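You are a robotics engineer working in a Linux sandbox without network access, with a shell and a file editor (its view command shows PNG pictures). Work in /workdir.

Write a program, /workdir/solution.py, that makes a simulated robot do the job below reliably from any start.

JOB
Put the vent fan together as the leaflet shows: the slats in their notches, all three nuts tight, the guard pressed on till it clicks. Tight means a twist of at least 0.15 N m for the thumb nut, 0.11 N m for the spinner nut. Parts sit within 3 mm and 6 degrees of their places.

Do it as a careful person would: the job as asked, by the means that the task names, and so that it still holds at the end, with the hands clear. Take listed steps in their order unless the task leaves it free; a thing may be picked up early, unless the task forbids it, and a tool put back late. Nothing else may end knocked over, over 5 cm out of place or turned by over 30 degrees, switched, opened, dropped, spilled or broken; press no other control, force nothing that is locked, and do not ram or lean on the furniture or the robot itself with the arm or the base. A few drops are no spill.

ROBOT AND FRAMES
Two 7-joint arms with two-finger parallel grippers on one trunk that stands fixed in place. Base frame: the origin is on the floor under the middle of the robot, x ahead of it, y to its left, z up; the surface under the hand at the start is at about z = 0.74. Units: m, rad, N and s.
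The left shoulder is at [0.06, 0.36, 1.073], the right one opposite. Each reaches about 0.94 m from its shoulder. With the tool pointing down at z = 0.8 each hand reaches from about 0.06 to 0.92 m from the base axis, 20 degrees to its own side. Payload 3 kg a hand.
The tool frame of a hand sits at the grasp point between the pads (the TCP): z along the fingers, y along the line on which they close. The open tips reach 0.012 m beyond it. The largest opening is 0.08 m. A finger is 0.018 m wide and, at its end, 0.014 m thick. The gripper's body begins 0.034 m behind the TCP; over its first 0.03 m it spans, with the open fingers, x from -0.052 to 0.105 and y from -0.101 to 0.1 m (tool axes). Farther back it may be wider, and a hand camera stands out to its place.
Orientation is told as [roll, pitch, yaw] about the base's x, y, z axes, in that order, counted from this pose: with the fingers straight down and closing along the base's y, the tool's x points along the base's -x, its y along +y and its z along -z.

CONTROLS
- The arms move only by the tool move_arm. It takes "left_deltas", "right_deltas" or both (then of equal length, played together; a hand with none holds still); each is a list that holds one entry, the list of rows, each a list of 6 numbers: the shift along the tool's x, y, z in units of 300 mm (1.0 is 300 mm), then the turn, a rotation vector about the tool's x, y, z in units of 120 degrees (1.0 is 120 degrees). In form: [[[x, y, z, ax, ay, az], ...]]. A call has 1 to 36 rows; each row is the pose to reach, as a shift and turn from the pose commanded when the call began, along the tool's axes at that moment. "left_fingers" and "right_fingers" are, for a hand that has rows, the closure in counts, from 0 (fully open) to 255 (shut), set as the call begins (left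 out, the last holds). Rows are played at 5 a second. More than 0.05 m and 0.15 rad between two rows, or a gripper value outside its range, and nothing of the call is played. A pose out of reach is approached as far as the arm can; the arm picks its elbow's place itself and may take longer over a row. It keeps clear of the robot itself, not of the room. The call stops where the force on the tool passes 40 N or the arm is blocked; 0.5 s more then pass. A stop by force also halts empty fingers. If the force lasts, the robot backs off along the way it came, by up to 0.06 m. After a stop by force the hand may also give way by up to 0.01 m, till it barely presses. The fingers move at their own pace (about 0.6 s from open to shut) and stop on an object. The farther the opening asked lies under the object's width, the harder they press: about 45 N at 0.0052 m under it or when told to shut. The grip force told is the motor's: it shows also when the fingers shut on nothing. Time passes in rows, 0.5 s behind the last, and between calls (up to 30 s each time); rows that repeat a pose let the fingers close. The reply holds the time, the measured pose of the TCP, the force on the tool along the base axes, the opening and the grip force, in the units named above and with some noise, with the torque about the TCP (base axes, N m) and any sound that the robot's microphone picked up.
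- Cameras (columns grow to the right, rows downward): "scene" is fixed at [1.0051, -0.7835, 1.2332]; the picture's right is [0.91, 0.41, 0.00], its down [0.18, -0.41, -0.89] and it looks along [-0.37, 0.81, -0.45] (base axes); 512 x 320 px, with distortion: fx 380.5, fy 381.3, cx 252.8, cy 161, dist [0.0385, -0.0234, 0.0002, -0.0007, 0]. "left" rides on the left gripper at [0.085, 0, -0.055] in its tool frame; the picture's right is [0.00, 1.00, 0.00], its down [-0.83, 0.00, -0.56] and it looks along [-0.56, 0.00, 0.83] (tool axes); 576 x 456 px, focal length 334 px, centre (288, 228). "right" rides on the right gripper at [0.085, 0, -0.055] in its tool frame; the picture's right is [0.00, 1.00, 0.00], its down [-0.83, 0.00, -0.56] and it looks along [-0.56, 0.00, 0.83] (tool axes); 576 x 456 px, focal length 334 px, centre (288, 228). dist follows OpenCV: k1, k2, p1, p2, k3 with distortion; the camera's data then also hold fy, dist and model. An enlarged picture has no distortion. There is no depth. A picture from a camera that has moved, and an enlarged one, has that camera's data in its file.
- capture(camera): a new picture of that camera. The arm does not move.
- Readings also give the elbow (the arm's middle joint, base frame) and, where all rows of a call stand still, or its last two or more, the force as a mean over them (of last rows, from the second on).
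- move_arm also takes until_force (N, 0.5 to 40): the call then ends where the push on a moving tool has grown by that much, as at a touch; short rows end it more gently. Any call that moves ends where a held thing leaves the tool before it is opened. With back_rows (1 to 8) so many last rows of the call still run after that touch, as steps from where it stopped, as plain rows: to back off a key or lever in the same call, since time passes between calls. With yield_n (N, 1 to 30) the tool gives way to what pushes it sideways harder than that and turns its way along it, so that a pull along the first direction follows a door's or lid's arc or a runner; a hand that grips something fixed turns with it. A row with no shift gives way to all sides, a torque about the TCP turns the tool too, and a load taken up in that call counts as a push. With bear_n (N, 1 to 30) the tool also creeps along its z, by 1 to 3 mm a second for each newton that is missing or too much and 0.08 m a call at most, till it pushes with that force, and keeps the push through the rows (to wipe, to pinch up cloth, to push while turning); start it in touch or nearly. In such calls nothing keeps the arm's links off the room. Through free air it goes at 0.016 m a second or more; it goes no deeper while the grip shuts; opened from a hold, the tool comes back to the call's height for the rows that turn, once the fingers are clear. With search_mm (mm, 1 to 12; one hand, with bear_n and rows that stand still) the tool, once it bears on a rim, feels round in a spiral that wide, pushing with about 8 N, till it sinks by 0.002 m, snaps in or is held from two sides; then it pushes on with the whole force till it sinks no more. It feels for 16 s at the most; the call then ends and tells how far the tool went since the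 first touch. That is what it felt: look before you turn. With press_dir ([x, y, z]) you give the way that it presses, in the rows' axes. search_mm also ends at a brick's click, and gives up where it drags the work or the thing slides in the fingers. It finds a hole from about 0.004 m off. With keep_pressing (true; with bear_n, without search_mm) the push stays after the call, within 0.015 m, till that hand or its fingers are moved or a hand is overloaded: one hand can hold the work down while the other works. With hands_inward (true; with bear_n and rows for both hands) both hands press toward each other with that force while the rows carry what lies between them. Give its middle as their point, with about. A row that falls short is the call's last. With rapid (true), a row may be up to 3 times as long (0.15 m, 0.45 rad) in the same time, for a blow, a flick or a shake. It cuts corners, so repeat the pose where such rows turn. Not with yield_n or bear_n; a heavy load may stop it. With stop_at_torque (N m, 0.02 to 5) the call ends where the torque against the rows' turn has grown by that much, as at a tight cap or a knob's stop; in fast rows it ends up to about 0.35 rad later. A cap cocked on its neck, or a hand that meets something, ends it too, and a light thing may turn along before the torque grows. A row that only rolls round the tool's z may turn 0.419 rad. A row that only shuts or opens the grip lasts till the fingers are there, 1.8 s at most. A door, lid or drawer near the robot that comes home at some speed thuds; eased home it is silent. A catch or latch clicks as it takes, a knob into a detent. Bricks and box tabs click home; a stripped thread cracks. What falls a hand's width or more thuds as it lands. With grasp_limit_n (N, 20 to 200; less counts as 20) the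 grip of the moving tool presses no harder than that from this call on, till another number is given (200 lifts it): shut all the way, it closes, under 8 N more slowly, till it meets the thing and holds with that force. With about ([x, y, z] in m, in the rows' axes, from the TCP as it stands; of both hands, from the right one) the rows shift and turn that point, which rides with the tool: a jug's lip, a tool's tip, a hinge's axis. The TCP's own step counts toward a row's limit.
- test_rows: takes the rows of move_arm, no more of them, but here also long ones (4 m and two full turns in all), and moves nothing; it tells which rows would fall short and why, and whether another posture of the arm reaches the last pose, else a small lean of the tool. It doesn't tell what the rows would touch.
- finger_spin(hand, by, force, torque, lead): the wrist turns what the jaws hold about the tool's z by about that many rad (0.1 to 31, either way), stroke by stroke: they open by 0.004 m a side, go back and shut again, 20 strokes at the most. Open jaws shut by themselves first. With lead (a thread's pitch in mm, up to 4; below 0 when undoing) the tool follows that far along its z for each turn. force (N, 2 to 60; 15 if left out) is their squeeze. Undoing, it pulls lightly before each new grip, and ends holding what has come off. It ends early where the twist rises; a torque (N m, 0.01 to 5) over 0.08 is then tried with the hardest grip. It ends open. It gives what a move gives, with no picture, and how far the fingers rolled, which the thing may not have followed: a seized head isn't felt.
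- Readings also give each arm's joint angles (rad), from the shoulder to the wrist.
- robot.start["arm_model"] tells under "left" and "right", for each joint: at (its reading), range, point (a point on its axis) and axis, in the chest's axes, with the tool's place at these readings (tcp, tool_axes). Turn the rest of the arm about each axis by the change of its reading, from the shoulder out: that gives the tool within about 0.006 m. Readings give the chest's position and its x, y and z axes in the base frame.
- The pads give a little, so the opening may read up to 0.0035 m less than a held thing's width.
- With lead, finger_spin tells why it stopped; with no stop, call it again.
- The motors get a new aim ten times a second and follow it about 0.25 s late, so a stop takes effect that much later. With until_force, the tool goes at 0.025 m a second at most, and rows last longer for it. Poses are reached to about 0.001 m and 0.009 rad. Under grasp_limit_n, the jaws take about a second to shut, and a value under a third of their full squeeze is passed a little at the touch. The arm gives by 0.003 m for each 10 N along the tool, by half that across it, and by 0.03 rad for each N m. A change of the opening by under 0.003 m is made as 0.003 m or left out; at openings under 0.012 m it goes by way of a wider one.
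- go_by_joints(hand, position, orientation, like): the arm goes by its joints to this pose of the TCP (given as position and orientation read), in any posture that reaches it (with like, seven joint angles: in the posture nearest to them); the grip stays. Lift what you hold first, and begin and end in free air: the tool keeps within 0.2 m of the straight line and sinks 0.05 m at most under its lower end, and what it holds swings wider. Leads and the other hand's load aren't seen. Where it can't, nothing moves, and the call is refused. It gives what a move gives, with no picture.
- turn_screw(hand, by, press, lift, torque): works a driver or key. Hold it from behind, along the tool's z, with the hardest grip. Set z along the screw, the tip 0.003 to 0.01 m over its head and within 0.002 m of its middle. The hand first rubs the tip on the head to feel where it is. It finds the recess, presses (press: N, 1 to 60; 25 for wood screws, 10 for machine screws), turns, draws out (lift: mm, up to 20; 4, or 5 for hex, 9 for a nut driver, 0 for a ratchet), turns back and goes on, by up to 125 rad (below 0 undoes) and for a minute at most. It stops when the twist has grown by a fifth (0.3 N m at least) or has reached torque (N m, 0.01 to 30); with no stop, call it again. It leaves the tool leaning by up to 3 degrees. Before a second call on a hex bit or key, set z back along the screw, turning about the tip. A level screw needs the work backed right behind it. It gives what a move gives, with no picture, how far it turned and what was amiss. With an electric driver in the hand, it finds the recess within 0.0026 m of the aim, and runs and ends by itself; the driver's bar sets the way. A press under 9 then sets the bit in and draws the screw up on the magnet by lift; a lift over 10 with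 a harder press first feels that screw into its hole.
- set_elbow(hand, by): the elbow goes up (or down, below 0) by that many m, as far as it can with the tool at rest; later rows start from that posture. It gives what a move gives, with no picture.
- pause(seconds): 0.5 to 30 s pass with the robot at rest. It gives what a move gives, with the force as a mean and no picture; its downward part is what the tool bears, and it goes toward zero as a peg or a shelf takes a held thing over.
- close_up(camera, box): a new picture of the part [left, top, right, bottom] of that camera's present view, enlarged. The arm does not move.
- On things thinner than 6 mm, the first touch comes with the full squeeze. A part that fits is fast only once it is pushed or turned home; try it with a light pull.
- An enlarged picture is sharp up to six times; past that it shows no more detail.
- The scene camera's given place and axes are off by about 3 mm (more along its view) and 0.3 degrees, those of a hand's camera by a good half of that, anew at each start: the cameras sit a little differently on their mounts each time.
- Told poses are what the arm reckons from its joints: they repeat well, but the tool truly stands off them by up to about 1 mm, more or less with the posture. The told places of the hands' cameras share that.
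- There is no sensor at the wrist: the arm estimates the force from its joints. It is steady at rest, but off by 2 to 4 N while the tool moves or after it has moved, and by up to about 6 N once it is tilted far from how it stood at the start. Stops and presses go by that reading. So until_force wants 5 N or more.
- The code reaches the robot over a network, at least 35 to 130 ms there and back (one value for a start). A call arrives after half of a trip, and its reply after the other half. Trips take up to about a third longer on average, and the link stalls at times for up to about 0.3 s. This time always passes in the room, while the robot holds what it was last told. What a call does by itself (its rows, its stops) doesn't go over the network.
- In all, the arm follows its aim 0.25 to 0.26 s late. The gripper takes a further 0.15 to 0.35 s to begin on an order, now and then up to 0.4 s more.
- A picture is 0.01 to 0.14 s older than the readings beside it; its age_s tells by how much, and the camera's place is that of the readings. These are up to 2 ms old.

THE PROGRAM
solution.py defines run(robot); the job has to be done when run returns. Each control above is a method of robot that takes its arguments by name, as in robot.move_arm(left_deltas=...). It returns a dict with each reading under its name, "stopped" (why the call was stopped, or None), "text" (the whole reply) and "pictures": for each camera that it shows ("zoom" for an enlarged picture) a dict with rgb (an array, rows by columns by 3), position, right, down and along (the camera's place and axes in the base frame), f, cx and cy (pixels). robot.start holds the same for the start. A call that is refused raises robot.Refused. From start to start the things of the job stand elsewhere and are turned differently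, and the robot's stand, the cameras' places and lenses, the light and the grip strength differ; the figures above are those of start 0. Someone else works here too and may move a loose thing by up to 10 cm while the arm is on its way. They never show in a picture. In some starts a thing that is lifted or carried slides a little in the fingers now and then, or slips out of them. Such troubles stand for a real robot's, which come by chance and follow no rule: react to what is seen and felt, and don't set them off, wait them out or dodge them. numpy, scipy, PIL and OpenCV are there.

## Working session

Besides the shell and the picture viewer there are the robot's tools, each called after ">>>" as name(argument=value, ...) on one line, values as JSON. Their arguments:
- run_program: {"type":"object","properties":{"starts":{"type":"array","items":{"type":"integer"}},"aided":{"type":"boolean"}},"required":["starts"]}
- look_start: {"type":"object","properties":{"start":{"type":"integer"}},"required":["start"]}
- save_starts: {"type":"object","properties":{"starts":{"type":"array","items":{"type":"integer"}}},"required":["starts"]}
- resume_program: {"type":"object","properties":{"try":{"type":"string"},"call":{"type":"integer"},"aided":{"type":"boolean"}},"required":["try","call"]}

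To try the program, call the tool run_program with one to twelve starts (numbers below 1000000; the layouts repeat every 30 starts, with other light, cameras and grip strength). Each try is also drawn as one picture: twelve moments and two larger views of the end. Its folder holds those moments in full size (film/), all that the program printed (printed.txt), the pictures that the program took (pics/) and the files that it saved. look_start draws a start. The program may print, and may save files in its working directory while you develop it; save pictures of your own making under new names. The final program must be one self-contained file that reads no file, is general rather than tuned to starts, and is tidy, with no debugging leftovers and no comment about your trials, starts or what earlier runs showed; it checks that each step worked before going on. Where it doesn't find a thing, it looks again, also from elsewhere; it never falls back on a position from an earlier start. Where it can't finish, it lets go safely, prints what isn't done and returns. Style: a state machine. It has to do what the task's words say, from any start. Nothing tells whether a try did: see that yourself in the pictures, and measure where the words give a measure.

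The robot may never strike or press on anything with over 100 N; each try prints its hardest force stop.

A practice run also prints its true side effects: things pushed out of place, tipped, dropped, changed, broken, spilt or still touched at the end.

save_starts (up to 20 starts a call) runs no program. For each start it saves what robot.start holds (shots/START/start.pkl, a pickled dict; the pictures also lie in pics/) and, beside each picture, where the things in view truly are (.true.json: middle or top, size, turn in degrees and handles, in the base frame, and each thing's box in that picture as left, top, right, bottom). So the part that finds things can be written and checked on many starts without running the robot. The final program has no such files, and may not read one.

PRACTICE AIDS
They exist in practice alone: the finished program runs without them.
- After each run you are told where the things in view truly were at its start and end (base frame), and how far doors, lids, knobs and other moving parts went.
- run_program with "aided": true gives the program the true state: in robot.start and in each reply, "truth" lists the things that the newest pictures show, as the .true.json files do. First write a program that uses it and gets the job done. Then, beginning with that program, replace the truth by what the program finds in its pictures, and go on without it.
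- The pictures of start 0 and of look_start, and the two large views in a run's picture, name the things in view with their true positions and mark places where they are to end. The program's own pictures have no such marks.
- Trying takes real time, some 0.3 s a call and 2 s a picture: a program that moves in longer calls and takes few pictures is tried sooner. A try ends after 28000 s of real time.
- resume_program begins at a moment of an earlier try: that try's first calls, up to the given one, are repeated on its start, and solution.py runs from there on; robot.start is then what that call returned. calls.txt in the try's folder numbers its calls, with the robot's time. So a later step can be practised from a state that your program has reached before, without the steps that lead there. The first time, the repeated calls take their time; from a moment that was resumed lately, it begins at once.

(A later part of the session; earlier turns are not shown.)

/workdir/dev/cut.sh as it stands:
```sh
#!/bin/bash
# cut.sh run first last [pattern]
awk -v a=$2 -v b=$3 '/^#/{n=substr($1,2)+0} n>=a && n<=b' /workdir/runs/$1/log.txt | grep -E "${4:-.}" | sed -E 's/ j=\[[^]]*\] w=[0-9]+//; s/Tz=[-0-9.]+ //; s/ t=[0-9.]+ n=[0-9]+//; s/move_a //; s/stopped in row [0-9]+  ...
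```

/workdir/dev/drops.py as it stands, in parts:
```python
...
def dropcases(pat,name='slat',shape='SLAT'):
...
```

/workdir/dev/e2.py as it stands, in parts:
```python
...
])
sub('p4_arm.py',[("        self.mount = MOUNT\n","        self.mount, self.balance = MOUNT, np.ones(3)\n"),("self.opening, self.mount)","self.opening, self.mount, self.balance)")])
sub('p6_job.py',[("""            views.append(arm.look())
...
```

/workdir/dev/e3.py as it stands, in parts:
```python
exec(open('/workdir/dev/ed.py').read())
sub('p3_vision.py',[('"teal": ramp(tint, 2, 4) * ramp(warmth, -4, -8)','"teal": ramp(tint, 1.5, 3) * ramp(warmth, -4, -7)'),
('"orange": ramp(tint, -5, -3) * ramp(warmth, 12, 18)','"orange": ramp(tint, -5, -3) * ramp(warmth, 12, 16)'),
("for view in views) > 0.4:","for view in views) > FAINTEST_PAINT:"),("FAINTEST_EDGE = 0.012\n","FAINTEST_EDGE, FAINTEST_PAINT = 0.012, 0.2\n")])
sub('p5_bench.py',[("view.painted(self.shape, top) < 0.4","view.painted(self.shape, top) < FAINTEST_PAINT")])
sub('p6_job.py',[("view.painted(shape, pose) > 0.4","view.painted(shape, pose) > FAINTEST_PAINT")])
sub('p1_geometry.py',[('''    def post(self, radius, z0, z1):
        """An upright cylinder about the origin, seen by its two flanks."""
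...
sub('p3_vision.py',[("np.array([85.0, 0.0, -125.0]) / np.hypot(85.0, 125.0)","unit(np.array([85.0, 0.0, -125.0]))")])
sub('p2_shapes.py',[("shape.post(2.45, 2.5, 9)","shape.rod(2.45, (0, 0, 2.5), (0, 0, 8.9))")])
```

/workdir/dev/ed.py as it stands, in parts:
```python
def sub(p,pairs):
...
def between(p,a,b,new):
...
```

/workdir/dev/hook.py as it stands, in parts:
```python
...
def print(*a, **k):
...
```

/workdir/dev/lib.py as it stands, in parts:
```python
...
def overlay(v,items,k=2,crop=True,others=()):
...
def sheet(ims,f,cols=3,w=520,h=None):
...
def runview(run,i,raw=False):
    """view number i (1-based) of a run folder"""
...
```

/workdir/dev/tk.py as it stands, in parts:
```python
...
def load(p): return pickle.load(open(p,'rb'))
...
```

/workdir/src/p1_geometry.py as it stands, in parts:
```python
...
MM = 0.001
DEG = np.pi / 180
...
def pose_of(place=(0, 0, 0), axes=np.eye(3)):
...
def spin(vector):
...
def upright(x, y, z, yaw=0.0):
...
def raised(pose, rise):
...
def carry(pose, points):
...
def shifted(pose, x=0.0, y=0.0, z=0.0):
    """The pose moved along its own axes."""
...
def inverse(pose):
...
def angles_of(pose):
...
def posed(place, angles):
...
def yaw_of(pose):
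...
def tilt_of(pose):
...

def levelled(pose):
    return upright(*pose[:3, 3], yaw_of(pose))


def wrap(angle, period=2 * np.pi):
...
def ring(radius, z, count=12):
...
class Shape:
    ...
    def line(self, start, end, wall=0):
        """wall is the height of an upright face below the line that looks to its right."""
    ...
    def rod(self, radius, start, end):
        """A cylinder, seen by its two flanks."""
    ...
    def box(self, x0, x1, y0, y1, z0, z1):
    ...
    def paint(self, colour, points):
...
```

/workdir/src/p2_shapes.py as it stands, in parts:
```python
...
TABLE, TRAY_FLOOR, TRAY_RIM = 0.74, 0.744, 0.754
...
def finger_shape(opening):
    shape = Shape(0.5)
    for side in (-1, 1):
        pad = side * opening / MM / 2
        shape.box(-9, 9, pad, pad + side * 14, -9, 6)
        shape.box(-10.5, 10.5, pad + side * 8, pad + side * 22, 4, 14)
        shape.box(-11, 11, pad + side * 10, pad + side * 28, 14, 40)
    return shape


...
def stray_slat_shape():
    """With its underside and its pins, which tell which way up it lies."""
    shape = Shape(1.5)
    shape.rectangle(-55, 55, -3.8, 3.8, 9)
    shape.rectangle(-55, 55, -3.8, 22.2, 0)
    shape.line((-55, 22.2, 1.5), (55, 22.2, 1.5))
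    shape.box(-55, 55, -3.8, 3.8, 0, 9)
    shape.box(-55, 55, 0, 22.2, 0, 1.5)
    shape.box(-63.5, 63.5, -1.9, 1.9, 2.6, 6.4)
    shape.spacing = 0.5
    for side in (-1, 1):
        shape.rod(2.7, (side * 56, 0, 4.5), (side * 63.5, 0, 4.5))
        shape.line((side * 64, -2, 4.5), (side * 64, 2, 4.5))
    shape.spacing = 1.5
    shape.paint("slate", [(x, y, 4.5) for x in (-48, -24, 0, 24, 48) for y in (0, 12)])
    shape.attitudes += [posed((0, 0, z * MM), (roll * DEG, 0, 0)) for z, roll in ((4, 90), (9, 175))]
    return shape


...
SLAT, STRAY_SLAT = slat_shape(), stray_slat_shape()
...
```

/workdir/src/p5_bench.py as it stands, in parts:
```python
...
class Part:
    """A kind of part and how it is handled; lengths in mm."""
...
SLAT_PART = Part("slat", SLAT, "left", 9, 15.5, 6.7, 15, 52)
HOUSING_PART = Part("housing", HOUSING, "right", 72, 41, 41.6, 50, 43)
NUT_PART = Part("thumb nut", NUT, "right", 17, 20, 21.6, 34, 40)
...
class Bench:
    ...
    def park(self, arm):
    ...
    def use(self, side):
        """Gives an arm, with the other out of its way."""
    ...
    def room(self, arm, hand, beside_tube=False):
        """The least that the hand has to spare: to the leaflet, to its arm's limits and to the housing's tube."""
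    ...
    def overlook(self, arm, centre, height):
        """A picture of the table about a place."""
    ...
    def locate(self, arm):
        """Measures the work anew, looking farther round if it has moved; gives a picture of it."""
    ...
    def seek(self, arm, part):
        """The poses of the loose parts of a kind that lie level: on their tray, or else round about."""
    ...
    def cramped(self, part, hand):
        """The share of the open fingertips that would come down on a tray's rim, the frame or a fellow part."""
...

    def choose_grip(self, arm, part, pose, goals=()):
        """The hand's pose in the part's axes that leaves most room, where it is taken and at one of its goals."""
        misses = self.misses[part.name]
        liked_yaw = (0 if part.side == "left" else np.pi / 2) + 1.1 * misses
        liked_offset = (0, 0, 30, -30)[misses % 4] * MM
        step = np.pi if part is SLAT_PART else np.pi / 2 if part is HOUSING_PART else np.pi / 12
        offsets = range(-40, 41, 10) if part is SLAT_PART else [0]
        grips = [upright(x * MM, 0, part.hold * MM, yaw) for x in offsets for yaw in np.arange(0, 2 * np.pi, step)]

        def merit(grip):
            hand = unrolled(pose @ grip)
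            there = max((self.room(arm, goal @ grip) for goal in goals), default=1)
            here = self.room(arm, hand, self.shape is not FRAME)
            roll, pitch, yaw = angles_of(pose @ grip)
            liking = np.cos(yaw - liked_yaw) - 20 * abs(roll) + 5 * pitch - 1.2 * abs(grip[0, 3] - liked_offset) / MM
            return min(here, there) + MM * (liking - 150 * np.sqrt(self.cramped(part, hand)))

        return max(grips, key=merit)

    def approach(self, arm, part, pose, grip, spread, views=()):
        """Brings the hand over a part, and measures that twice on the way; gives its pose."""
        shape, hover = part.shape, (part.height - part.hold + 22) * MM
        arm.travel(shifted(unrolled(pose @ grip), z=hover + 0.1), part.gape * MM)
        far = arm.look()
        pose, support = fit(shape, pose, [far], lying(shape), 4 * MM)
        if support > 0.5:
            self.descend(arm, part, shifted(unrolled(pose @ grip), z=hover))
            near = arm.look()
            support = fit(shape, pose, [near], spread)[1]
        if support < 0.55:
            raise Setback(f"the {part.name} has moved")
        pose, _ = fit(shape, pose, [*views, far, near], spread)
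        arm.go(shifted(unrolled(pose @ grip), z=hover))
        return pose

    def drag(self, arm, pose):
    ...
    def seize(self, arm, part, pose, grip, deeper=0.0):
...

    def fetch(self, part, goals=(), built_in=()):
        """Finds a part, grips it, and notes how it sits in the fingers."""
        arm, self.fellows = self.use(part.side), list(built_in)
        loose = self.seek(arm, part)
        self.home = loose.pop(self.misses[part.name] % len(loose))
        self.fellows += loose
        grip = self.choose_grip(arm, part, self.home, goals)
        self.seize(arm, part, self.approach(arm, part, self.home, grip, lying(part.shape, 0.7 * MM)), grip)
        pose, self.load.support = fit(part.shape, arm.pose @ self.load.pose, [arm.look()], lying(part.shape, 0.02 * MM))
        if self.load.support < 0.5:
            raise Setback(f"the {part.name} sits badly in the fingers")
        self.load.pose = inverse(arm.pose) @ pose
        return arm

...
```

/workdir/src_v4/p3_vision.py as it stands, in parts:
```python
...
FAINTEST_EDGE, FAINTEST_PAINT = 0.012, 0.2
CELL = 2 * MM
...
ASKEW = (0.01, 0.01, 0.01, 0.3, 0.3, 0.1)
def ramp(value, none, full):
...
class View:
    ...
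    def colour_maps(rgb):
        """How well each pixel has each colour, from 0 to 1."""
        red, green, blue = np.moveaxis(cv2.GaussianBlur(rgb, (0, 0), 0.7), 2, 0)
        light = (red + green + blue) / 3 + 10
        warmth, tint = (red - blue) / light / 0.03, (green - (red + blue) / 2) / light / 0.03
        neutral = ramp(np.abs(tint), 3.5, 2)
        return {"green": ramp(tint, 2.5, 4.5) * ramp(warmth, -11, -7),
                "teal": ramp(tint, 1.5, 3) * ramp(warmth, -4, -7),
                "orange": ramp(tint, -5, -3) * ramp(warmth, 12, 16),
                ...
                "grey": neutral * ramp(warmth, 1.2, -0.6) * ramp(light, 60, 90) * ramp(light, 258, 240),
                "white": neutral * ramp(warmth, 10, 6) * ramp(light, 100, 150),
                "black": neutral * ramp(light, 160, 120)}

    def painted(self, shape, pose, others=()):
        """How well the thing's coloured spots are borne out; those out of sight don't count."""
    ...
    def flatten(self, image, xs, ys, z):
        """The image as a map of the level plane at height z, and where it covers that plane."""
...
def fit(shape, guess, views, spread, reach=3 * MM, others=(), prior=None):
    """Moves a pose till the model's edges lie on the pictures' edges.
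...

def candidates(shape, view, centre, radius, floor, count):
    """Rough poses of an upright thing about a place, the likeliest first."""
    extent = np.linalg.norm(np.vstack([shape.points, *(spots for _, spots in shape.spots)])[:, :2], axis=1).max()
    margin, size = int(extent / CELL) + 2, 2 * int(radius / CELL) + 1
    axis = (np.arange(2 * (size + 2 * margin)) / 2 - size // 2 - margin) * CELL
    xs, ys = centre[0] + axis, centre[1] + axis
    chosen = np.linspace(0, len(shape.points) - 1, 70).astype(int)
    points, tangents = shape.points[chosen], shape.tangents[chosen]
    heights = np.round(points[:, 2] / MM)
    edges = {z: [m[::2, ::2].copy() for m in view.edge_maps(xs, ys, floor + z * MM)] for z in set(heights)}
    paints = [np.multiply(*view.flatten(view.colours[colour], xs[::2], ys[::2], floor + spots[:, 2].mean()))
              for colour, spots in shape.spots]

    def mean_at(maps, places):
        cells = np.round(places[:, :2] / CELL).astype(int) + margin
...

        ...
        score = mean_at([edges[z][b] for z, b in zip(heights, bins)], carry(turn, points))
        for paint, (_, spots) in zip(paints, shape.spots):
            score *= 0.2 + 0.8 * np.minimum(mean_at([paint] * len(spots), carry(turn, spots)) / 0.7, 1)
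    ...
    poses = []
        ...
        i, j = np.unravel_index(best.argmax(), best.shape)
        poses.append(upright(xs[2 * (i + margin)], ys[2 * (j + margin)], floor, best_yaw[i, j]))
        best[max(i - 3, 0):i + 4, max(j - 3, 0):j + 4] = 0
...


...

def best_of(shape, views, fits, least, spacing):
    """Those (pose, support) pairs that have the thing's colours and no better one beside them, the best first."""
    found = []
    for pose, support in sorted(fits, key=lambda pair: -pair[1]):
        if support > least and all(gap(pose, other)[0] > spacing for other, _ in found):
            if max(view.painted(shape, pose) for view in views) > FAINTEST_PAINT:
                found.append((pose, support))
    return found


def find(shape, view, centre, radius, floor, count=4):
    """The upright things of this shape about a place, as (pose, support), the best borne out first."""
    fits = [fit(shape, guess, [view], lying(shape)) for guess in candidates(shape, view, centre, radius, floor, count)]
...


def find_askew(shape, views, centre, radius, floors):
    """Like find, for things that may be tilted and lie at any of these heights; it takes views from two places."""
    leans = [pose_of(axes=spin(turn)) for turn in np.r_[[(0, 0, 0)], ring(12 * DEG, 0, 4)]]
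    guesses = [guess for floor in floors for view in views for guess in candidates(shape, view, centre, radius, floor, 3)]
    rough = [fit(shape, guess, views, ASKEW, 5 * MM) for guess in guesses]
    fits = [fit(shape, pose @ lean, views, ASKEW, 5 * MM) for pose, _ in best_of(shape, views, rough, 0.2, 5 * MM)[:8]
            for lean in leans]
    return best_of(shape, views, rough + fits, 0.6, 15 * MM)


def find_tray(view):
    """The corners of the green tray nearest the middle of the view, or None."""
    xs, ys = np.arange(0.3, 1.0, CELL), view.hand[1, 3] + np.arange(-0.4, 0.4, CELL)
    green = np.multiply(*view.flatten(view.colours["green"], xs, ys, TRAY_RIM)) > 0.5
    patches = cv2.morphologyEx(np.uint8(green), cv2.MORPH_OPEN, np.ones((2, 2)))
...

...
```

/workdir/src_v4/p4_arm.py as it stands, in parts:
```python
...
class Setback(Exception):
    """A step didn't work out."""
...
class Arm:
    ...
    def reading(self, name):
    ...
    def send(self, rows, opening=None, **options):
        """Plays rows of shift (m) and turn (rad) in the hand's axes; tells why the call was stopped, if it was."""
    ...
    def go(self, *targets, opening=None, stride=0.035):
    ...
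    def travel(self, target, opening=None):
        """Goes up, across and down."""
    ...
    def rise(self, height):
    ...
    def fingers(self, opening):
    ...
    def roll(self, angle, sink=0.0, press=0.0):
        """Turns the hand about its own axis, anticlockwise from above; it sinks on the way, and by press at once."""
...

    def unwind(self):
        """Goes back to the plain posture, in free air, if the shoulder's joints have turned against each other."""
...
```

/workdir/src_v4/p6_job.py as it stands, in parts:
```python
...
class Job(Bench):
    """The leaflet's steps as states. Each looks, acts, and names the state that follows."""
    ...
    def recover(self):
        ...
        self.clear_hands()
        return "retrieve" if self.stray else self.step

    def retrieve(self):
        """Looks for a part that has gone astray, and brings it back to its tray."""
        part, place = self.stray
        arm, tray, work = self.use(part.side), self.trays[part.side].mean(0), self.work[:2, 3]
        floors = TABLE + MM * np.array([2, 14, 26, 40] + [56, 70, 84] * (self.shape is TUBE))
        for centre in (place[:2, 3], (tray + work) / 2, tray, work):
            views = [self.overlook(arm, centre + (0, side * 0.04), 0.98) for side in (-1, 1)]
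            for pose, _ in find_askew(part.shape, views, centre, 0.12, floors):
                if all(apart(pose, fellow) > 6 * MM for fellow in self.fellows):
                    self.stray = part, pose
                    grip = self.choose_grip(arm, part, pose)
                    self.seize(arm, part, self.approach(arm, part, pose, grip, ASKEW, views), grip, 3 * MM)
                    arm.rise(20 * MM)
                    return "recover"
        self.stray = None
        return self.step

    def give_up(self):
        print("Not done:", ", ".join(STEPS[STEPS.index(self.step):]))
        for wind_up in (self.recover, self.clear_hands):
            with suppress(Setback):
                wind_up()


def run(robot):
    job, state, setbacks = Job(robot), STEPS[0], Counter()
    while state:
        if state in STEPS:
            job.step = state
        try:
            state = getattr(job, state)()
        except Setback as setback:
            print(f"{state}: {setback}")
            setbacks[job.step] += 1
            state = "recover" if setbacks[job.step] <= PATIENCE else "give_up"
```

```bash
cd /workdir && cat > /tmp/e.py <<'E'
exec(open('/workdir/dev/ed.py').read())
sub('p2_shapes.py',[
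('''    shape.box(-63.5, 63.5, -1.9, 1.9, 2.6, 6.4)
    shape.spacing = 0.5
    for side in (-1, 1):
        shape.rod(2.7, (side * 56, 0, 4.5), (side * 63.5, 0, 4.5))
        shape.line((side * 64, -2, 4.5), (side * 64, 2, 4.5))
    shape.spacing = 1.5
    shape.paint("slate", [(x, y, 4.5) for x in (-48, -24, 0, 24, 48) for y in (0, 12)])
''','''    for side in (-1, 1):
        shape.rod(2.7, (side * 56, 0, 4.5), (side * 63.5, 0, 4.5))
        shape.line((side * 64, -2, 4.5), (side * 64, 2, 4.5))
    shape.paint("slate", [(x, y, z) for x in (-48, -24, 0, 24, 48) for y, z in ((0, 9), (15, 1.5), (9, 0))])
    shape.paint("slate", [(x, 0, 4.5) for x in (-61, -59, 59, 61)])
''')])
sub('p3_vision.py',[
('''                "white": neutral''','''                "slate": neutral * ramp(warmth + light / 40, 7, 5.2),
                "white": neutral'''),
('''def candidates(shape, view, centre, radius, floor, count):
    """Rough poses of an upright thing about a place, the likeliest first."""
    extent = np.linalg.norm(np.vstack([shape.points, *(spots for _, spots in shape.spots)])[:, :2], axis=1).max()
''','''def candidates(shape, view, centre, radius, floor, count, attitude=np.eye(4)):
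    """Rough poses of a thing that lies in this attitude about a place, the likeliest first."""
    chosen = np.linspace(0, len(shape.points) - 1, 70).astype(int)
    points, tangents = carry(attitude, shape.points[chosen]), shape.tangents[chosen] @ attitude[:3, :3].T
    patches = [(colour, carry(attitude, spots)) for colour, spots in shape.spots]
    extent = np.linalg.norm(np.vstack([points, *(spots for _, spots in patches)])[:, :2], axis=1).max()
'''),
('''    chosen = np.linspace(0, len(shape.points) - 1, 70).astype(int)
    points, tangents = shape.points[chosen], shape.tangents[chosen]
    heights''','''    heights'''),
('''              for colour, spots in shape.spots]

    def mean_at''','''              for colour, spots in patches]

    def mean_at'''),
('in zip(paints, shape.spots):','in zip(paints, patches):'),
('floor, best_yaw[i, j]))','floor, best_yaw[i, j]) @ attitude)'),
])
between('p3_vision.py','def best_of(','def find(','''def best_of(shape, views, fits, least, spacing):
    """Those (pose, support) pairs that have the thing's colours and no better one beside them, the best first."""
    found = []
    for pose, support in sorted(fits, key=lambda pair: -pair[1]):
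        distances = [np.linalg.norm(shape.middle(pose) - shape.middle(other)) for other, _ in found]
        if support > least and min(distances, default=1) > spacing:
            if max(view.painted(shape, pose) for view in views) > FAINTEST_PAINT:
                found.append((pose, support))
    return found


''')
between('p3_vision.py','def find_askew(','def find_tray(','''def find_askew(shape, views, centre, radius, floors):
    """Like find, for things that may lie anyhow at any of these heights; it takes views from two places."""
    middle = pose_of(shape.middle(np.eye(4)))
    leans = [middle @ pose_of(axes=spin(turn)) @ inverse(middle) for turn in np.r_[[(0, 0, 0)], ring(14 * DEG, 0, 4)]]
    fits = []
    for attitude in shape.attitudes:
        rough = [fit(shape, guess, views, ASKEW, 5 * MM) for floor in floors for view in views
                 for guess in candidates(shape, view, centre, radius, floor, 6, attitude)]
        fits += rough + [fit(shape, pose @ lean, views, ASKEW, 5 * MM)
                         for pose, _ in best_of(shape, views, rough, 0.2, 5 * MM)[:10] for lean in leans]
    return fits


''')
E
python /tmp/e.py; cat > dev/t9.py <<'E'
exec(open('/workdir/dev/drops.py').read())
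import time,multiprocessing as mp
cv2.setNumThreads(1)
C=dropcases('029_*')+dropcases('030_start35')+dropcases('028_*')+dropcases('031_*')
C=[c for i,c in enumerate(C) if i<28 or c[4][-1][2]>10 or c[4][-1][0][2]>.757]
def job(c):
    run,a,b,p,c,W=c; views=[runview(run,a),runview(run,b)]; t=time.time()
    return find_askew(STRAY_SLAT,views,p[:2],.12,TABLE+MM*np.array([2,14,26])),time.time()-t
with mp.Pool(2) as P: R=P.map(job,C,1)
print(len(C),np.mean([r[1] for r in R]))
pickle.dump((C,[r[0] for r in R]),open('/workdir/dev/askew2.pkl','wb'))
E
OMP_NUM_THREADS=1 OPENBLAS_NUM_THREADS=1 timeout 575 python dev/t9.py
```

```text
40 14.4807772397995
```

```bash
cd /workdir && cat > dev/t10.py <<'E'
exec(open('/workdir/dev/drops.py').read())
C,out=pickle.load(open('/workdir/dev/askew2.pkl','rb')); ims=[]; S=STRAY_SLAT
for n,((run,a,b,p,c,W),F) in enumerate(zip(C,out)):
    views=[runview(run,a),runview(run,b)]; tr=c[-1]
    F=[(T,q+.06*(tilt_of(T)<50*DEG)) for T,q in F]
    R=best_of(S,views,F,.6,12*MM)
    o=f'{n} {run[2:3]+run[9:]}:{a} t{tr[2]:.0f} z{tr[0][2]*1e3:.0f} |'; best=None
    for T,q in R[:7]:
        m=S.middle(T); d=np.linalg.norm(m[:2]-tr[0][:2]); e=angles_of(T)/DEG
        if d<.012: o+=f' [r{e[0]:.0f} p{e[1]:.0f} z{m[2]*1e3:.0f} q{q:.2f} d{d*1e3:.0f}]'; best=T if best is None else best
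        else: o+=f' {"" if tilt_of(T)<5*DEG else "~"+str(int(tilt_of(T)/DEG))+":"}{q*100:.0f}'
    print(o)
    if best is None or tr[2]>20: ims.append(overlay(views[0],[(S,T) for T,_ in R[:5]],k=3))
sheet(ims,'/workdir/pics/a.png',4,400)
E
python dev/t10.py
```

```text
0 90:12 t0 z751 | [r2 p-1 z752 q0.84 d1] 76 [r157 p2 z763 q0.61 d10] [r108 p1 z764 q0.60 d12]
1 90:21 t0 z745 | [r2 p0 z743 q1.01 d2] 72 72 [r89 p2 z753 q0.68 d7] 63 [r81 p-3 z725 q0.63 d11]
2 90:37 t9 z755 | [r3 p8 z756 q0.98 d1] ~33:92 ~8:71 ~172:63 [r-29 p-3 z749 q0.61 d9] ~70:61
3 90:60 t5 z756 | 94 ~17:89 [r1 p-4 z756 q0.89 d1] 79 ~87:71 66 ~81:63
4 91:26 t0 z749 | 102 [r2 p-0 z748 q0.95 d1] [r-5 p-15 z760 q0.72 d1] 71 61 ~6:60
5 91:35 t0 z749 | [r1 p0 z750 q0.96 d1] 93 [r173 p1 z737 q0.71 d4] [r-4 p-8 z762 q0.71 d3] ~80:67 [r1 p0 z751 q0.67 d11]
6 910:39 t90 z769 | [r90 p-0 z770 q0.92 d1] 91 91 84 ~173:82 [r174 p6 z751 q0.79 d9] 76
7 911:26 t2 z760 | [r1 p-1 z760 q0.97 d1] 93 82 ~78:71 [r-169 p-1 z748 q0.65 d4] ~89:63 62
8 911:57 t13 z758 | 93 [r5 p13 z760 q0.93 d2] ~139:71 ~10:64 ~20:63
9 911:85 t0 z749 | 95 [r2 p1 z750 q0.94 d1] ~161:62 [r-1 p0 z762 q0.62 d7] ~19:61
10 911:159 t12 z756 | [r13 p-5 z756 q0.99 d0] 92 ~12:61
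11 912:19 t1 z760 | [r1 p-1 z760 q1.02 d0] 100 ~86:71 68 ~78:66 [r-169 p5 z748 q0.61 d4] ~10:60
12 912:28 t0 z749 | [r2 p0 z749 q1.02 d0] 94 ~5:70 [r-4 p4 z770 q0.62 d10] [r168 p2 z742 q0.60 d10]
13 912:37 t5 z756 | [r3 p5 z755 q0.93 d0] 91 ~11:70 ~6:64 [r142 p-8 z742 q0.62 d7]
14 912:46 t0 z749 | [r2 p-0 z747 q1.01 d1] 91 ~18:77
15 912:55 t171 z754 | [r-170 p-6 z754 q0.92 d0] ~16:61
16 93:19 t156 z752 | 86 [r-162 p9 z751 q0.84 d1] 70 67 64 ~154:61
17 93:82 t0 z796 | [r34 p-0 z757 q0.89 d2] ~164:86 79 [r87 p-1 z764 q0.61 d11]
18 93:91 t0 z749 | [r2 p-0 z747 q0.94 d1] [r-5 p-9 z759 q0.74 d1] [r2 p0 z747 q0.65 d11] [r-6 p-2 z772 q0.63 d9]
19 93:100 t0 z761 | [r1 p-0 z759 q1.01 d0] ~161:86 75 62
20 93:116 t13 z757 | [r-7 p-11 z756 q0.96 d1] 87 ~157:85 ~75:75 ~84:69 ~6:65
21 95:12 t14 z758 | [r14 p11 z753 q0.83 d2] ~9:63 ~172:60
22 95:21 t90 z753 | [r93 p-1 z752 q0.87 d2] ~170:62
23 99:19 t5 z754 | [r0 p5 z755 q0.93 d1] [r174 p-4 z743 q0.68 d3] ~5:66 ~6:65 61
24 99:28 t78 z764 | [r80 p-12 z765 q0.89 d0] 86 ~8:75 ~84:72 ~75:70 ~7:68 66
25 99:85 t9 z754 | [r6 p9 z756 q0.95 d1] 88 73 ~10:66 ~9:61
26 035:12 t180 z745 | [r-180 p1 z746 q0.84 d1]
27 88:26 t12 z758 | [r5 p11 z759 q0.97 d1] 89 88 ~81:67 ~137:63 [r-11 p-3 z770 q0.62 d3]
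28 160:14 t11 z757 | [r1 p10 z757 q0.95 d2] ~6:71 [r84 p-7 z771 q0.63 d11]
29 160:59 t0 z761 | [r3 p1 z759 q0.99 d1] 91 69 [r162 p-2 z749 q0.67 d8] 64
30 160:95 t12 z756 | ~6:98 [r14 p-4 z756 q0.88 d1] [r-9 p7 z773 q0.64 d5] ~20:61
31 161:62 t11 z756 | [r7 p9 z755 q0.93 d1] ~20:92 89 88 ~20:71 ~16:69 ~170:66
32 161:83 t90 z769 | 87 [r90 p-0 z769 q0.87 d1] 83 81 [r-7 p1 z755 q0.80 d10] 79 ~168:72
33 163:25 t15 z760 | [r2 p14 z761 q0.89 d0] 83 [r145 p-11 z749 q0.67 d5]
34 163:34 t11 z756 | [r1 p12 z756 q0.96 d1] 80 [r63 p-5 z741 q0.61 d6]
35 164:21 t11 z757 | [r1 p11 z757 q1.02 d0] ~86:62 [r173 p-9 z745 q0.62 d3] ~12:60
36 164:68 t31 z762 | [r30 p6 z763 q0.94 d1] 86 ~10:67 ~20:67 ~64:64 ~148:62 62
37 164:104 t34 z760 | [r29 p10 z761 q0.93 d1] 92 66 65 ~74:65 ~9:64 ~65:63
38 167:62 t1 z761 | [r3 p0 z760 q0.99 d2] 89 ~168:87 74 ~79:68 65 [r88 p0 z772 q0.62 d9]
39 168:48 t11 z756 | [r-1 p11 z754 q0.99 d2] 77
```

View /workdir/pics/a.png

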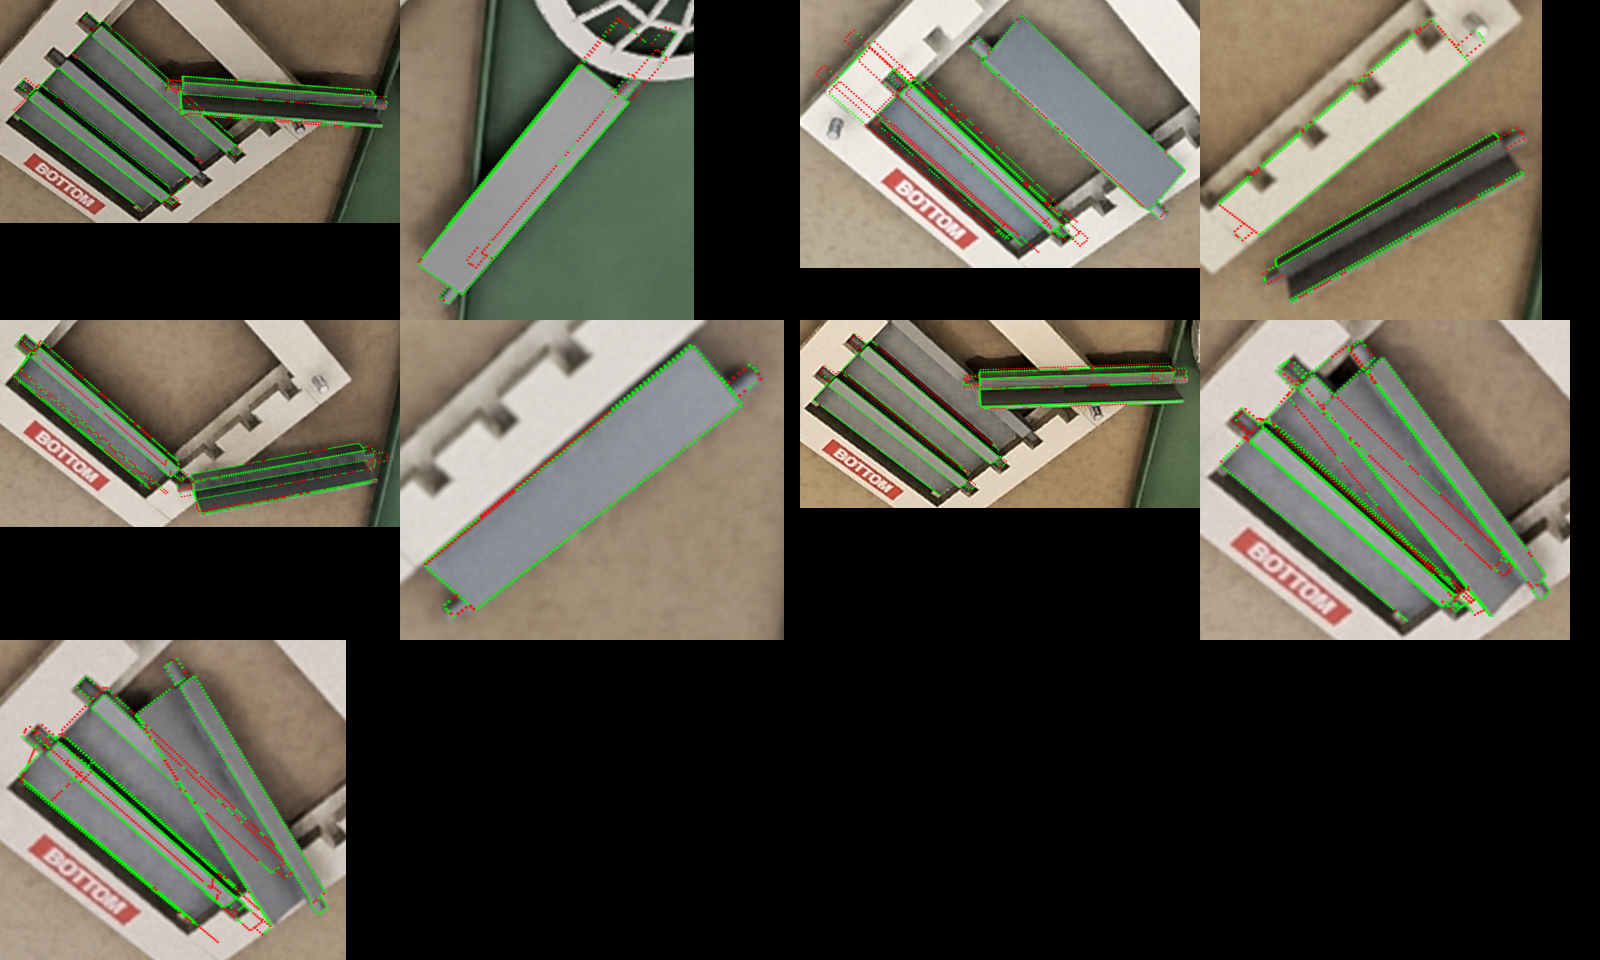

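```bash
cd /workdir && python - <<'E'
import pickle
s=pickle.load(open('shots/0/start.pkl','rb')); m=s['arm_model']
for side in ('left','right'):
    a=m[side]; print(side, a.keys() if isinstance(a,dict) else type(a))
    J=a['joints'] if isinstance(a,dict) and 'joints' in a else a
    print([j['range'] for j in J] if isinstance(J,list) else J)
E
dev/cut.sh 030_start35 28 37 '^#|^==|>>>|TRUTH louvre slat' 170
```

```text
left dict_keys(['at', 'range', 'point', 'axis', 'slides', 'tcp', 'tool_axes'])
{'at': [-0.14172, -0.11537, 0.00489, 2.29109, 0.00105, 0.96569, -0.13631], 'range': [[-2.86234, 2.86234], [-1.72788, 1.72788], [-2.86234, 2.86234], [0.10472, 3.03687], [-2.86234, 2.86234], [-0.57596, 3.12414], [-3.64774, 2.07694]], 'point': [[0.06, 0.36, 0.0], [0.06, 0.36, 0.0], [0.024, 0.3549, 0.3139], [0.1052, 0.366, 0.3234], [0.4645, 0.4156, 0.1729], [0.4645, 0.4156, 0.1729], [0.5517, 0.4277, 0.0659]], 'axis': [[0.0, 0.0, -1.0], [-0.1412, 0.99, 0.0], [0.1139, 0.0163, -0.9934], [-0.1365, 0.9906, 0.0006], [-0.8148, -0.1126, 0.5687], [-0.1371, 0.9906, -0.0003], [-0.0002, 0.0003, 1.0]], 'slides': [False, False, False, False, False, False, False], 'tcp': [0.5518, 0.4276, -0.0341], 'tool_axes': [[-1.0, -0.0012, -0.0002], [-0.0012, 1.0, -0.0003], [0.0002, -0.0003, -1.0]]}
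right dict_keys(['at', 'range', 'point', 'axis', 'slides', 'tcp', 'tool_axes'])
{'at': [0.42429, 0.04992, 0.08168, 2.20156, -0.00489, 0.88959, 0.50946], 'range': [[-2.86234, 2.86234], [-1.72788, 1.72788], [-2.86234, 2.86234], [0.10472, 3.03687], [-2.86234, 2.86234], [-0.57596, 3.12414], [-3.64774, 2.07694]], 'point': [[0.06, -0.36, 0.0], [0.06, -0.36, 0.0], [0.0744, -0.3535, 0.3156], [0.1465, -0.3136, 0.3115], [0.4526, -0.1431, 0.134], [0.4526, -0.1431, 0.134], [0.5295, -0.1002, 0.027]], 'axis': [[0.0, 0.0, 1.0], [-0.4117, 0.9113, 0.0], [0.0455, 0.0206, 0.9988], [-0.4846, 0.8747, 0.0041], [0.6786, 0.3789, -0.6293], [-0.4873, 0.8732, 0.0003], [0.0005, 0.0006, -1.0]], 'slides': [False, False, False, False, False, False, False], 'tcp': [0.5295, -0.1001, -0.073], 'tool_axes': [[-1.0, 0.0005, -0.0005], [0.0005, 1.0, 0.0006], [0.0005, 0.0006, -1.0]]}
#28 L p=[735.1, 251.7, 777.2] o=[0.0, -0.1, 4.4] F=[0.5, 0.4, 1.1] op=20.0 g=0.0 
#29 L UF p=[735.1, 251.6, 761.8] o=[0.1, -0.1, 4.4] F=[-1.0, -1.4, 2.6] op=20.0 g=0.1 
#30 L {'left_fingers': 255} p=[735.2, 251.6, 761.9] o=[0.1, -0.1, 4.4] F=[-1.5, -1.1, 3.8] op=6.8 g=44.3 
#31 PIC 11 {'camera': 'left'}
#32 L p=[665.8, 111.2, 807.3] o=[-0.1, 0.3, -87.3] F=[0.1, 1.5, 1.1] op=0.0 g=33.2 ['the held thing left the tool
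 TRUTH louvre slat [0.678, 0.128, 0.745] 134.0 180 [0.74, 0.749]
>>> slats: the left arm was stopped: the held thing left the tool
== recover
#33 L {'left_fingers': 255} p=[665.8, 111.1, 807.2] o=[-0.1, 0.3, -87.3] F=[-0.4, 1.1, 1.4] op=0.0 g=32.6 
#34 L {'left_fingers': 223} p=[665.8, 111.2, 807.2] o=[-0.1, 0.3, -87.3] F=[-0.4, 1.3, 1.4] op=10.0 g=0.1 
#35 L p=[665.3, 111.0, 890.0] o=[-0.1, 0.3, -87.3] F=[-0.7, 0.3, 0.7] op=10.0 g=0.0 
== retrieve
#36 L p=[615.8, 71.1, 980.6] o=[0.2, 0.1, 0.2] F=[0.9, -1.6, 2.4] op=10.0 g=0.1 
#37 PIC 12 {'camera': 'left'}
```

```bash
cd /workdir && grep -h -E "askew (HOUSING|NUT|WHEEL|SPINNER|GUARD)" runs/0[23]*/log.txt | sed -E 's/v=\[[^]]*\]//; s/ +/ /g' | cut -c1-150 | head -40; python dev/dig.py 029 | grep -v "DROP slat" | cut -c1-200 | head -40
```

```text
 askew HOUSING [535.5 -353.9 743.9 -0.1 0.1 88.9 q=0.96]
 askew HOUSING [533.5 -245.6 743.1 0.5 0.1 90.0 q=0.97]
 askew HOUSING [534.9 -318.8 744.4 0.2 -0.2 87.3 q=0.82]
 askew HOUSING [597.8 -40.5 764.6 0.0 6.1 51.0 q=0.97]
 askew HOUSING [605.4 -79.4 756.3 0.0 0.1 41.7 q=0.96]
 askew NUT [663.6 -208.1 744.9 0.4 1.4 0.0 q=0.99]
 askew HOUSING [641.3 18.4 763.6 -5.3 0.3 44.5 q=0.92]
 askew WHEEL [604.2 330.7 743.9 0.0 0.5 0.0 q=1.00]
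 askew WHEEL [646.7 142.5 763.3 -9.4 -5.9 -0.3 q=0.96]
 askew WHEEL [649.6 140.2 760.4 -13.6 -6.9 2.2 q=0.98]
 askew HOUSING 
 askew HOUSING 
 askew HOUSING 
 askew HOUSING [645.6 2.5 764.5 -4.8 -0.4 37.8 q=0.67]
 askew HOUSING 
 askew HOUSING 
 askew HOUSING 
 askew HOUSING [646.0 2.6 764.1 -5.0 -0.6 38.0 q=0.69]
 askew HOUSING [646.6 2.1 764.0 -5.6 0.3 48.3 q=0.93]
 askew NUT [655.6 -80.1 766.2 0.4 1.9 0.0 q=0.95]
 askew NUT [678.7 -116.2 741.4 -0.9 1.6 -0.0 q=0.97]
 askew NUT [680.2 -98.1 736.2 -0.6 -1.6 0.0 q=0.80]
 askew NUT [684.5 -91.3 738.5 41.9 -22.8 -8.5 q=0.62]
 askew NUT 
 askew NUT [683.7 -95.1 735.0 15.9 -23.3 -1.4 q=0.62]
 askew NUT [685.0 -104.2 736.2 -41.2 -24.0 8.8 q=0.63]
 askew NUT 
 askew NUT 
 askew NUT 
 askew NUT [651.5 96.1 759.9 -1.6 2.9 0.6 q=0.93]
 askew WHEEL [596.9 120.7 759.4 20.0 15.0 2.7 q=1.00]
 askew WHEEL [569.1 95.3 754.6 0.7 -0.3 -0.0 q=1.00]
 askew WHEEL [618.3 154.2 759.3 4.8 21.0 0.9 q=1.00]
 askew HOUSING [531.9 -255.5 743.9 0.1 -0.1 3.1 q=0.97]
029_start0 
  #298 DROP housing 13/17 [.596, -.038, .8] 51.0 5 [.756, .844] | 
  #334 DROP housing 11/17 [.605, -.08, .792] 42.0 0 [.756, .828] | 
  #391 DROP thumb nut 7/14 [.664, -.208, .752] 75.0 0 [.744, .761] | Done.
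029_start1 
  #197 DROP housing 14/17 [.639, .021, .799] 45.0 6 [.756, .842] | 
  #682 DROP fan wheel 5/25 [.603, .33, .755] 74.0 1 [.744, .767] | 
  #722 DROP fan wheel 16/25 [.645, .144, .774] -78.0 11 [.752, .796] | 
  #760 DROP fan wheel 16/25 [.647, .142, .771] -24.0 16 [.742, .8] | wheel: fan wheel has moved x23 | Not done: wheel, spinner, guard, finish
029_start3 
029_start5 
029_start9 
  #841 DROP fan wheel 10/25 [.598, .117, .769] 123.0 25 [.738, .801] | 
  #877 DROP fan wheel 16/25 [.568, .095, .765] 161.0 0 [.754, .776] | 
  #913 DROP fan wheel 8/25 [.622, .153, .768] -14.0 22 [.733, .803] | wheel: fan wheel has moved x23 | Not done: wheel, spinner, guard, finish
029_start10 slats: slat has slid in fingers | 
029_start11 
  #547 DROP housing 14/17 [.649, .007, .8] 48.0 6 [.756, .844] | R: housing has moved x2 | 
  #640 DROP thumb nut 13/14 [.656, -.08, .774] 6.0 0 [.766, .783] | 
  #676 DROP thumb nut 10/14 [.68, -.116, .748] 7.0 0 [.74, .757] | 
  #927 DROP thumb nut 12/17 [.687, -.154, .789] 68.0 0 [.78, .797] | R: met thumb nut | R: thumb nut has moved x2 | R: met thumb nut | thumb_nut: work is not in sight x19 | Not done: thumb_nut, wheel,
029_start12 
```

```bash
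cd /workdir && python - <<'E'
import glob,re,collections
seen={}
for d in sorted(glob.glob('runs/0[23]*_start*')):
    try: L=open(d+'/log.txt').read()
    except: continue
    full='== guard' in L
    L=L.split('DROPPED')[0]
    if '== survey' not in L or int(d[5:8]) in (22,23,24,25,27,32,33,34,35): continue
    ev=[(L[:m.start()].count('== feed') or L[:m.start()].count('== slats'),m[1],m[2][:34]) for m in re.finditer(r'>>> (\w+): .*?(held thing left.*|has slid.*|has moved)',L)]
    print(d[5:],'full' if '== guard' in L else '',ev[:4])
E
```

```text
020_start0  [(2, 'slats', 'has slid in the fingers'), (3, 'slats', 'has slid in the fingers'), (4, 'slats', 'has slid in the fingers'), (5, 'slats', 'has slid in the fingers')]
020_start1  [(2, 'slats', 'has slid in the fingers'), (3, 'slats', 'has slid in the fingers'), (4, 'slats', 'has slid in the fingers'), (5, 'slats', 'has slid in the fingers')]
020_start13  [(2, 'slats', 'has slid in the fingers'), (3, 'slats', 'has slid in the fingers'), (4, 'slats', 'has slid in the fingers'), (5, 'slats', 'has slid in the fingers')]
020_start2  [(2, 'slats', 'has slid in the fingers')]
020_start3  [(2, 'slats', 'has slid in the fingers'), (3, 'slats', 'has slid in the fingers'), (4, 'slats', 'has slid in the fingers'), (5, 'slats', 'has slid in the fingers')]
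020_start4  [(2, 'slats', 'has slid in the fingers'), (4, 'slats', 'has slid in the fingers'), (5, 'slats', 'has slid in the fingers'), (7, 'slats', 'has slid in the fingers')]
021_start0 full [(10, 'place_nut', 'has moved'), (10, 'wheel', 'has slid in the fingers'), (10, 'wheel', 'has slid in the fingers')]
021_start1 full [(6, 'slats', 'has moved')]
021_start3 full [(3, 'slats', 'held thing left the tool; the comm')]
021_start4  []
026_start0  []
026_start1  []
026_start2  [(5, 'retrieve', 'held thing left the tool; the comm'), (5, 'retrieve', 'has moved'), (5, 'retrieve', 'has moved'), (5, 'retrieve', 'has moved')]
026_start4  []
026_start5  []
026_start6  []
028_start2 full [(6, 'housing', 'held thing left the tool; the comm')]
028_start4 full []
028_start7 full [(6, 'housing', 'held thing left the tool; the comm')]
028_start8 full [(4, 'slats', 'held thing left the tool; the comm')]
029_start0  []
029_start1  []
029_start10  [(2, 'slats', 'has slid in the fingers')]
029_start11  []
029_start12  []
029_start3  []
029_start5  []
029_start9  []
030_start30 full []
030_start31 full [(3, 'slats', 'has slid in the fingers'), (5, 'slats', 'has slid in the fingers')]
030_start33 full [(6, 'housing', 'held thing left the tool; the comm')]
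030_start35  [(2, 'slats', 'held thing left the tool; the comm'), (2, 'retrieve', 'has moved'), (2, 'retrieve', 'has moved'), (2, 'retrieve', 'has moved')]
030_start36 full []
030_start39 full []
030_start40 full []
030_start41  []
030_start42 full [(6, 'thumb_nut', 'has moved')]
030_start43 full []
030_start44 full []
030_start62 full [(5, 'slats', 'has moved')]
031_start60  []
031_start61  []
031_start63  [(1, 'slats', 'has moved')]
031_start64  []
031_start65  []
031_start66  []
031_start67  []
031_start68  []
036_start15 full [(5, 'slats', 'has moved'), (7, 'housing', 'has slid in the fingers')]
036_start16 full []
036_start17 full []
036_start18 full [(6, 'housing', 'has slid in the fingers')]
036_start19 full []
036_start20 full [(3, 'slats', 'has moved')]
036_start21 full []
036_start71 full []
```

```bash
cd /workdir && cat > /tmp/e.py <<'E'
exec(open('/workdir/dev/ed.py').read())
between('p3_vision.py','def find_askew(','def find_tray(','''def find_askew(shape, views, centre, radius, floors):
    """Like find, for things that may lie anyhow at any of these heights; it takes views from two places.

    Few edges show of a thing that lies overturned, so its support counts a little less.
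    """
    middle = pose_of(shape.middle(np.eye(4)))
    turns = np.r_[ring(14 * DEG, 0, 4), np.outer((0, -8, 8), (0, 0, DEG))]
    leans = [middle @ pose_of(axes=spin(turn)) @ inverse(middle) for turn in turns]
    fits = []
    for attitude in shape.attitudes:
        rough = [fit(shape, guess, views, ASKEW, 5 * MM) for floor in floors for view in views
                 for guess in candidates(shape, view, centre, radius, floor, 6, attitude)]
        fits += rough + [fit(shape, pose @ lean, views, ASKEW, 5 * MM)
                         for pose, _ in best_of(shape, views, rough, 0.2, 5 * MM)[:10] for lean in leans]
    return best_of(shape, views, [(pose, support - 0.06 * overturned(pose)) for pose, support in fits], 0.7, 12 * MM)


''')
sub('p1_geometry.py',[('''def levelled(pose):''','''def overturned(pose):
    return tilt_of(pose) > 55 * DEG


def levelled(pose):''')])
sub('p5_bench.py',[
('''HOUSING_PART = Part(''','''PIN_PART = Part("slat", STRAY_SLAT, "left", 22, 13, 4.6, 20, 52)
HOUSING_PART = Part('''),
('''        if support < 0.55:
            raise Setback(f"the {part.name} has moved")
''','''        if support < 0.55:
            self.misses[part.name] += 1
            if self.misses[part.name] > 1 and not self.stray:
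                self.stray = part, pose
            raise Setback(f"the {part.name} has moved")
'''),
('''    def choose_grip(''','''    def vacancy(self, arm):
        """The pose on the arm's tray that lies farthest from anything."""
        corners = self.trays[arm.side]
        view = self.overlook(arm, corners.mean(0), 1.03)
        xs, ys = (np.arange(axis.min() - 0.02, axis.max() + 0.02, CELL) for axis in corners.T)
        green = np.multiply(*view.flatten(view.colours["green"], xs, ys, TRAY_FLOOR)) > 0.5
        i, j = np.unravel_index(cv2.distanceTransform(np.uint8(green), cv2.DIST_L2, 5).argmax(), green.shape)
        return upright(xs[i], ys[j], TRAY_FLOOR)

    def choose_grip('''),
])
between('p6_job.py','    def retrieve(self):','    def give_up(','''    def retrieve(self):
        """Looks for a part that has gone astray, and takes it up to lay it back on its tray."""
        part, place = self.stray
        shape = STRAY_SLAT if part.name == "slat" else part.shape
        arm, tray, work = self.use(part.side), self.trays[part.side].mean(0), self.work[:2, 3]
        if not shape.period:
            self.home = self.vacancy(arm)
        floors = TABLE + MM * np.array([2, 14, 26] + [40, 56, 70, 84] * (shape is not STRAY_SLAT))
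        aside = 0.04 * np.array([np.sin(self.misses[part.name]), np.cos(self.misses[part.name])])
        for centre in (place[:2, 3], (tray + work) / 2, tray, work):
            views = [self.overlook(arm, centre + side * aside, 0.98) for side in (-1, 1)]
            for pose, _ in find_askew(shape, views, centre, 0.12, floors):
                if all(np.linalg.norm(shape.middle(pose) - shape.middle(fellow)) > 8 * MM for fellow in self.fellows):
                    self.stray = part, pose
                    if shape is STRAY_SLAT and overturned(pose):
                        self.turn_over(pose, views)
                    else:
                        self.pick(arm, SLAT_PART if shape is STRAY_SLAT else part, pose, views)
                        arm.rise(20 * MM)
                    return "recover"
        self.stray = None
        return "recover"

    def turn_over(self, pose, views):
        """Takes a slat on its side or back by a pin; the right hand rolls it upright for the left to take anew."""
        left, right = self.left, self.right
        grips = [posed((side * 66.5 * MM, 0, 4.5 * MM), (-angles_of(pose)[0], 0, 0)) @ upright(0, 0, 8.5 * MM, yaw)
                 for side, yaw in ((-1, 0), (1, np.pi))]
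        grips.sort(key=lambda grip: self.cramped(PIN_PART, pose @ grip) - self.room(left, pose @ grip))
        grip = grips[self.misses["slat"] // 2 % 2]
        self.seize(left, PIN_PART, self.approach(left, PIN_PART, pose, grip, ASKEW, views), grip, 3 * MM)
        self.load = None
        left.travel(upright(self.spot[0, 3], 0.03, 0.96, -np.pi / 2))
        slat, waiting = left.pose @ inverse(grip), raised(left.aim, 0.1)
        hand = posed(carry(left.pose, (112 * MM, 0, -8.5 * MM)), (np.pi / 2, 0, 0))
        right.go(shifted(hand, z=0.06), opening=40 * MM)
        turn = right.within_wrist(np.arctan2(-slat[0, 2], slat[2, 2]))
        right.roll(turn)
        right.send([(0, 0, -depth, 0, 0, 0) for depth in (0.02, 0.04, 0.06)])
        right.fingers(0)
        if abs(right.opening - 8 * MM) > 2 * MM:
            raise Setback("the right fingers missed the slat")
        held = inverse(right.aim) @ slat
        left.fingers(20 * MM)
        left.go(waiting)
        right.roll(-turn)
        pose = levelled(right.aim @ held)
        grip = upright(*(inverse(pose) @ waiting)[:1, 3] * 0.3, 0, SLAT_PART.hold * MM, yaw_of(waiting) - yaw_of(pose))
        self.seize(left, SLAT_PART, self.approach(left, SLAT_PART, pose, grip, ASKEW), grip)
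        right.fingers(40 * MM)
        right.go(shifted(right.aim, z=0.08))
        self.park(right)

''')
sub('p6_job.py',[('''        return "retrieve" if self.stray else self.step
''','''        return "retrieve" if self.stray else "slats" if self.step == "housing" else self.step
''')])
sub('p5_bench.py',[('''    def fetch(self, part''','''    def pick(self, arm, part, pose, views):
        """Grips a part that may lie askew."""
        grip = self.choose_grip(arm, part, pose)
        self.seize(arm, part, self.approach(arm, part, pose, grip, ASKEW, views), grip, 3 * MM)

    def fetch(self, part''')])
sub('p4_arm.py',[('''    def unwind(self):''','''    def within_wrist(self, angle):
        """The roll that comes nearest to this angle, give or take a full turn, within the wrist's range."""
        joint = self.reading("joint angles")[6] + 45 * DEG
        return joint - np.clip(wrap(joint - angle), -158 * DEG, 158 * DEG)

    def unwind(self):''')])
E
python /tmp/e.py; cat > dev/x6.py <<'E'

Job.housing = lambda self: print('Done: stop')
_survey = Job.survey
def _sv(self):
    _survey(self); self.locate(self.use('left')); loose = self.seek(self.left, SLAT_PART)
    self.fellows = loose; y = min(p[1, 3] for p in loose); first = min(loose, key=lambda p: p[1, 3])
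    self.home = shifted(first, y=-0.055); self.stray = SLAT_PART, upright(0.666, 0.111, 0.8); self.step = 'slats'
    return 'retrieve'
Job.survey = _sv
Job.slats = lambda self: print('Done: stop')
E
./build.sh dev dev/x6.py
```

```text
1621 solution.py
```

>>> resume_program(try="030_start35", call=35, aided=true)

```text
start 35: the program ran to its end; ended at 161 s after 51 calls; force stops 0; side effects: none; picture: runs/037_start35/film.png
truly, at the start (base frame, m): louvre frame middle [0.646, 0.097, 0.755], turned 94.0 degrees; louvre slat middle [0.733, 0.261, 0.749], turned -176.0 degrees; louvre slat middle [0.729, 0.316, 0.749], turned -176.0 degrees; louvre slat middle [0.725, 0.371, 0.749], turned -176.0 degrees; louvre slat middle [0.721, 0.425, 0.749], turned -176.0 degrees; motor housing middle [0.582, -0.199, 0.78], turned 90.0 degrees; fan wheel middle [0.575, 0.4, 0.755], turned 94.0 degrees; thumb nut middle [0.716, -0.274, 0.752], turned 90.0 degrees; thumb nut middle [0.715, -0.204, 0.752], turned 90.0 degrees; spinner nut middle [0.715, -0.129, 0.753], turned 90.0 degrees; finger guard middle [0.584, 0.273, 0.765], turned 94.0 degrees; fan leaflet middle [0.374, 0.038, 0.873], turned 90.0 degrees; slat tray middle [0.66, 0.338, 0.747], turned 94.0 degrees; fan housing tray middle [0.63, -0.199, 0.747], turned 90.0 degrees
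truly, at the end (base frame, m): louvre frame middle [0.606, 0.061, 0.755], turned 45.0 degrees; louvre slat middle [0.735, 0.261, 0.749], turned -176.0 degrees; louvre slat middle [0.729, 0.316, 0.749], turned -176.0 degrees; louvre slat middle [0.725, 0.371, 0.749], turned -176.0 degrees; louvre slat middle [0.721, 0.425, 0.749], turned -176.0 degrees; motor housing middle [0.582, -0.199, 0.78], turned 90.0 degrees; fan wheel middle [0.575, 0.4, 0.755], turned 94.0 degrees; thumb nut middle [0.716, -0.274, 0.752], turned 90.0 degrees; thumb nut middle [0.715, -0.204, 0.752], turned 90.0 degrees; spinner nut middle [0.715, -0.129, 0.753], turned 90.0 degrees; finger guard middle [0.584, 0.273, 0.765], turned 94.0 degrees; slat tray middle [0.66, 0.338, 0.747], turned 94.0 degrees; fan housing tray middle [0.63, -0.199, 0.747], turned 90.0 degrees; fan leaflet middle [0.374, 0.038, 0.873], turned 90.0 degrees
Done: stop
```

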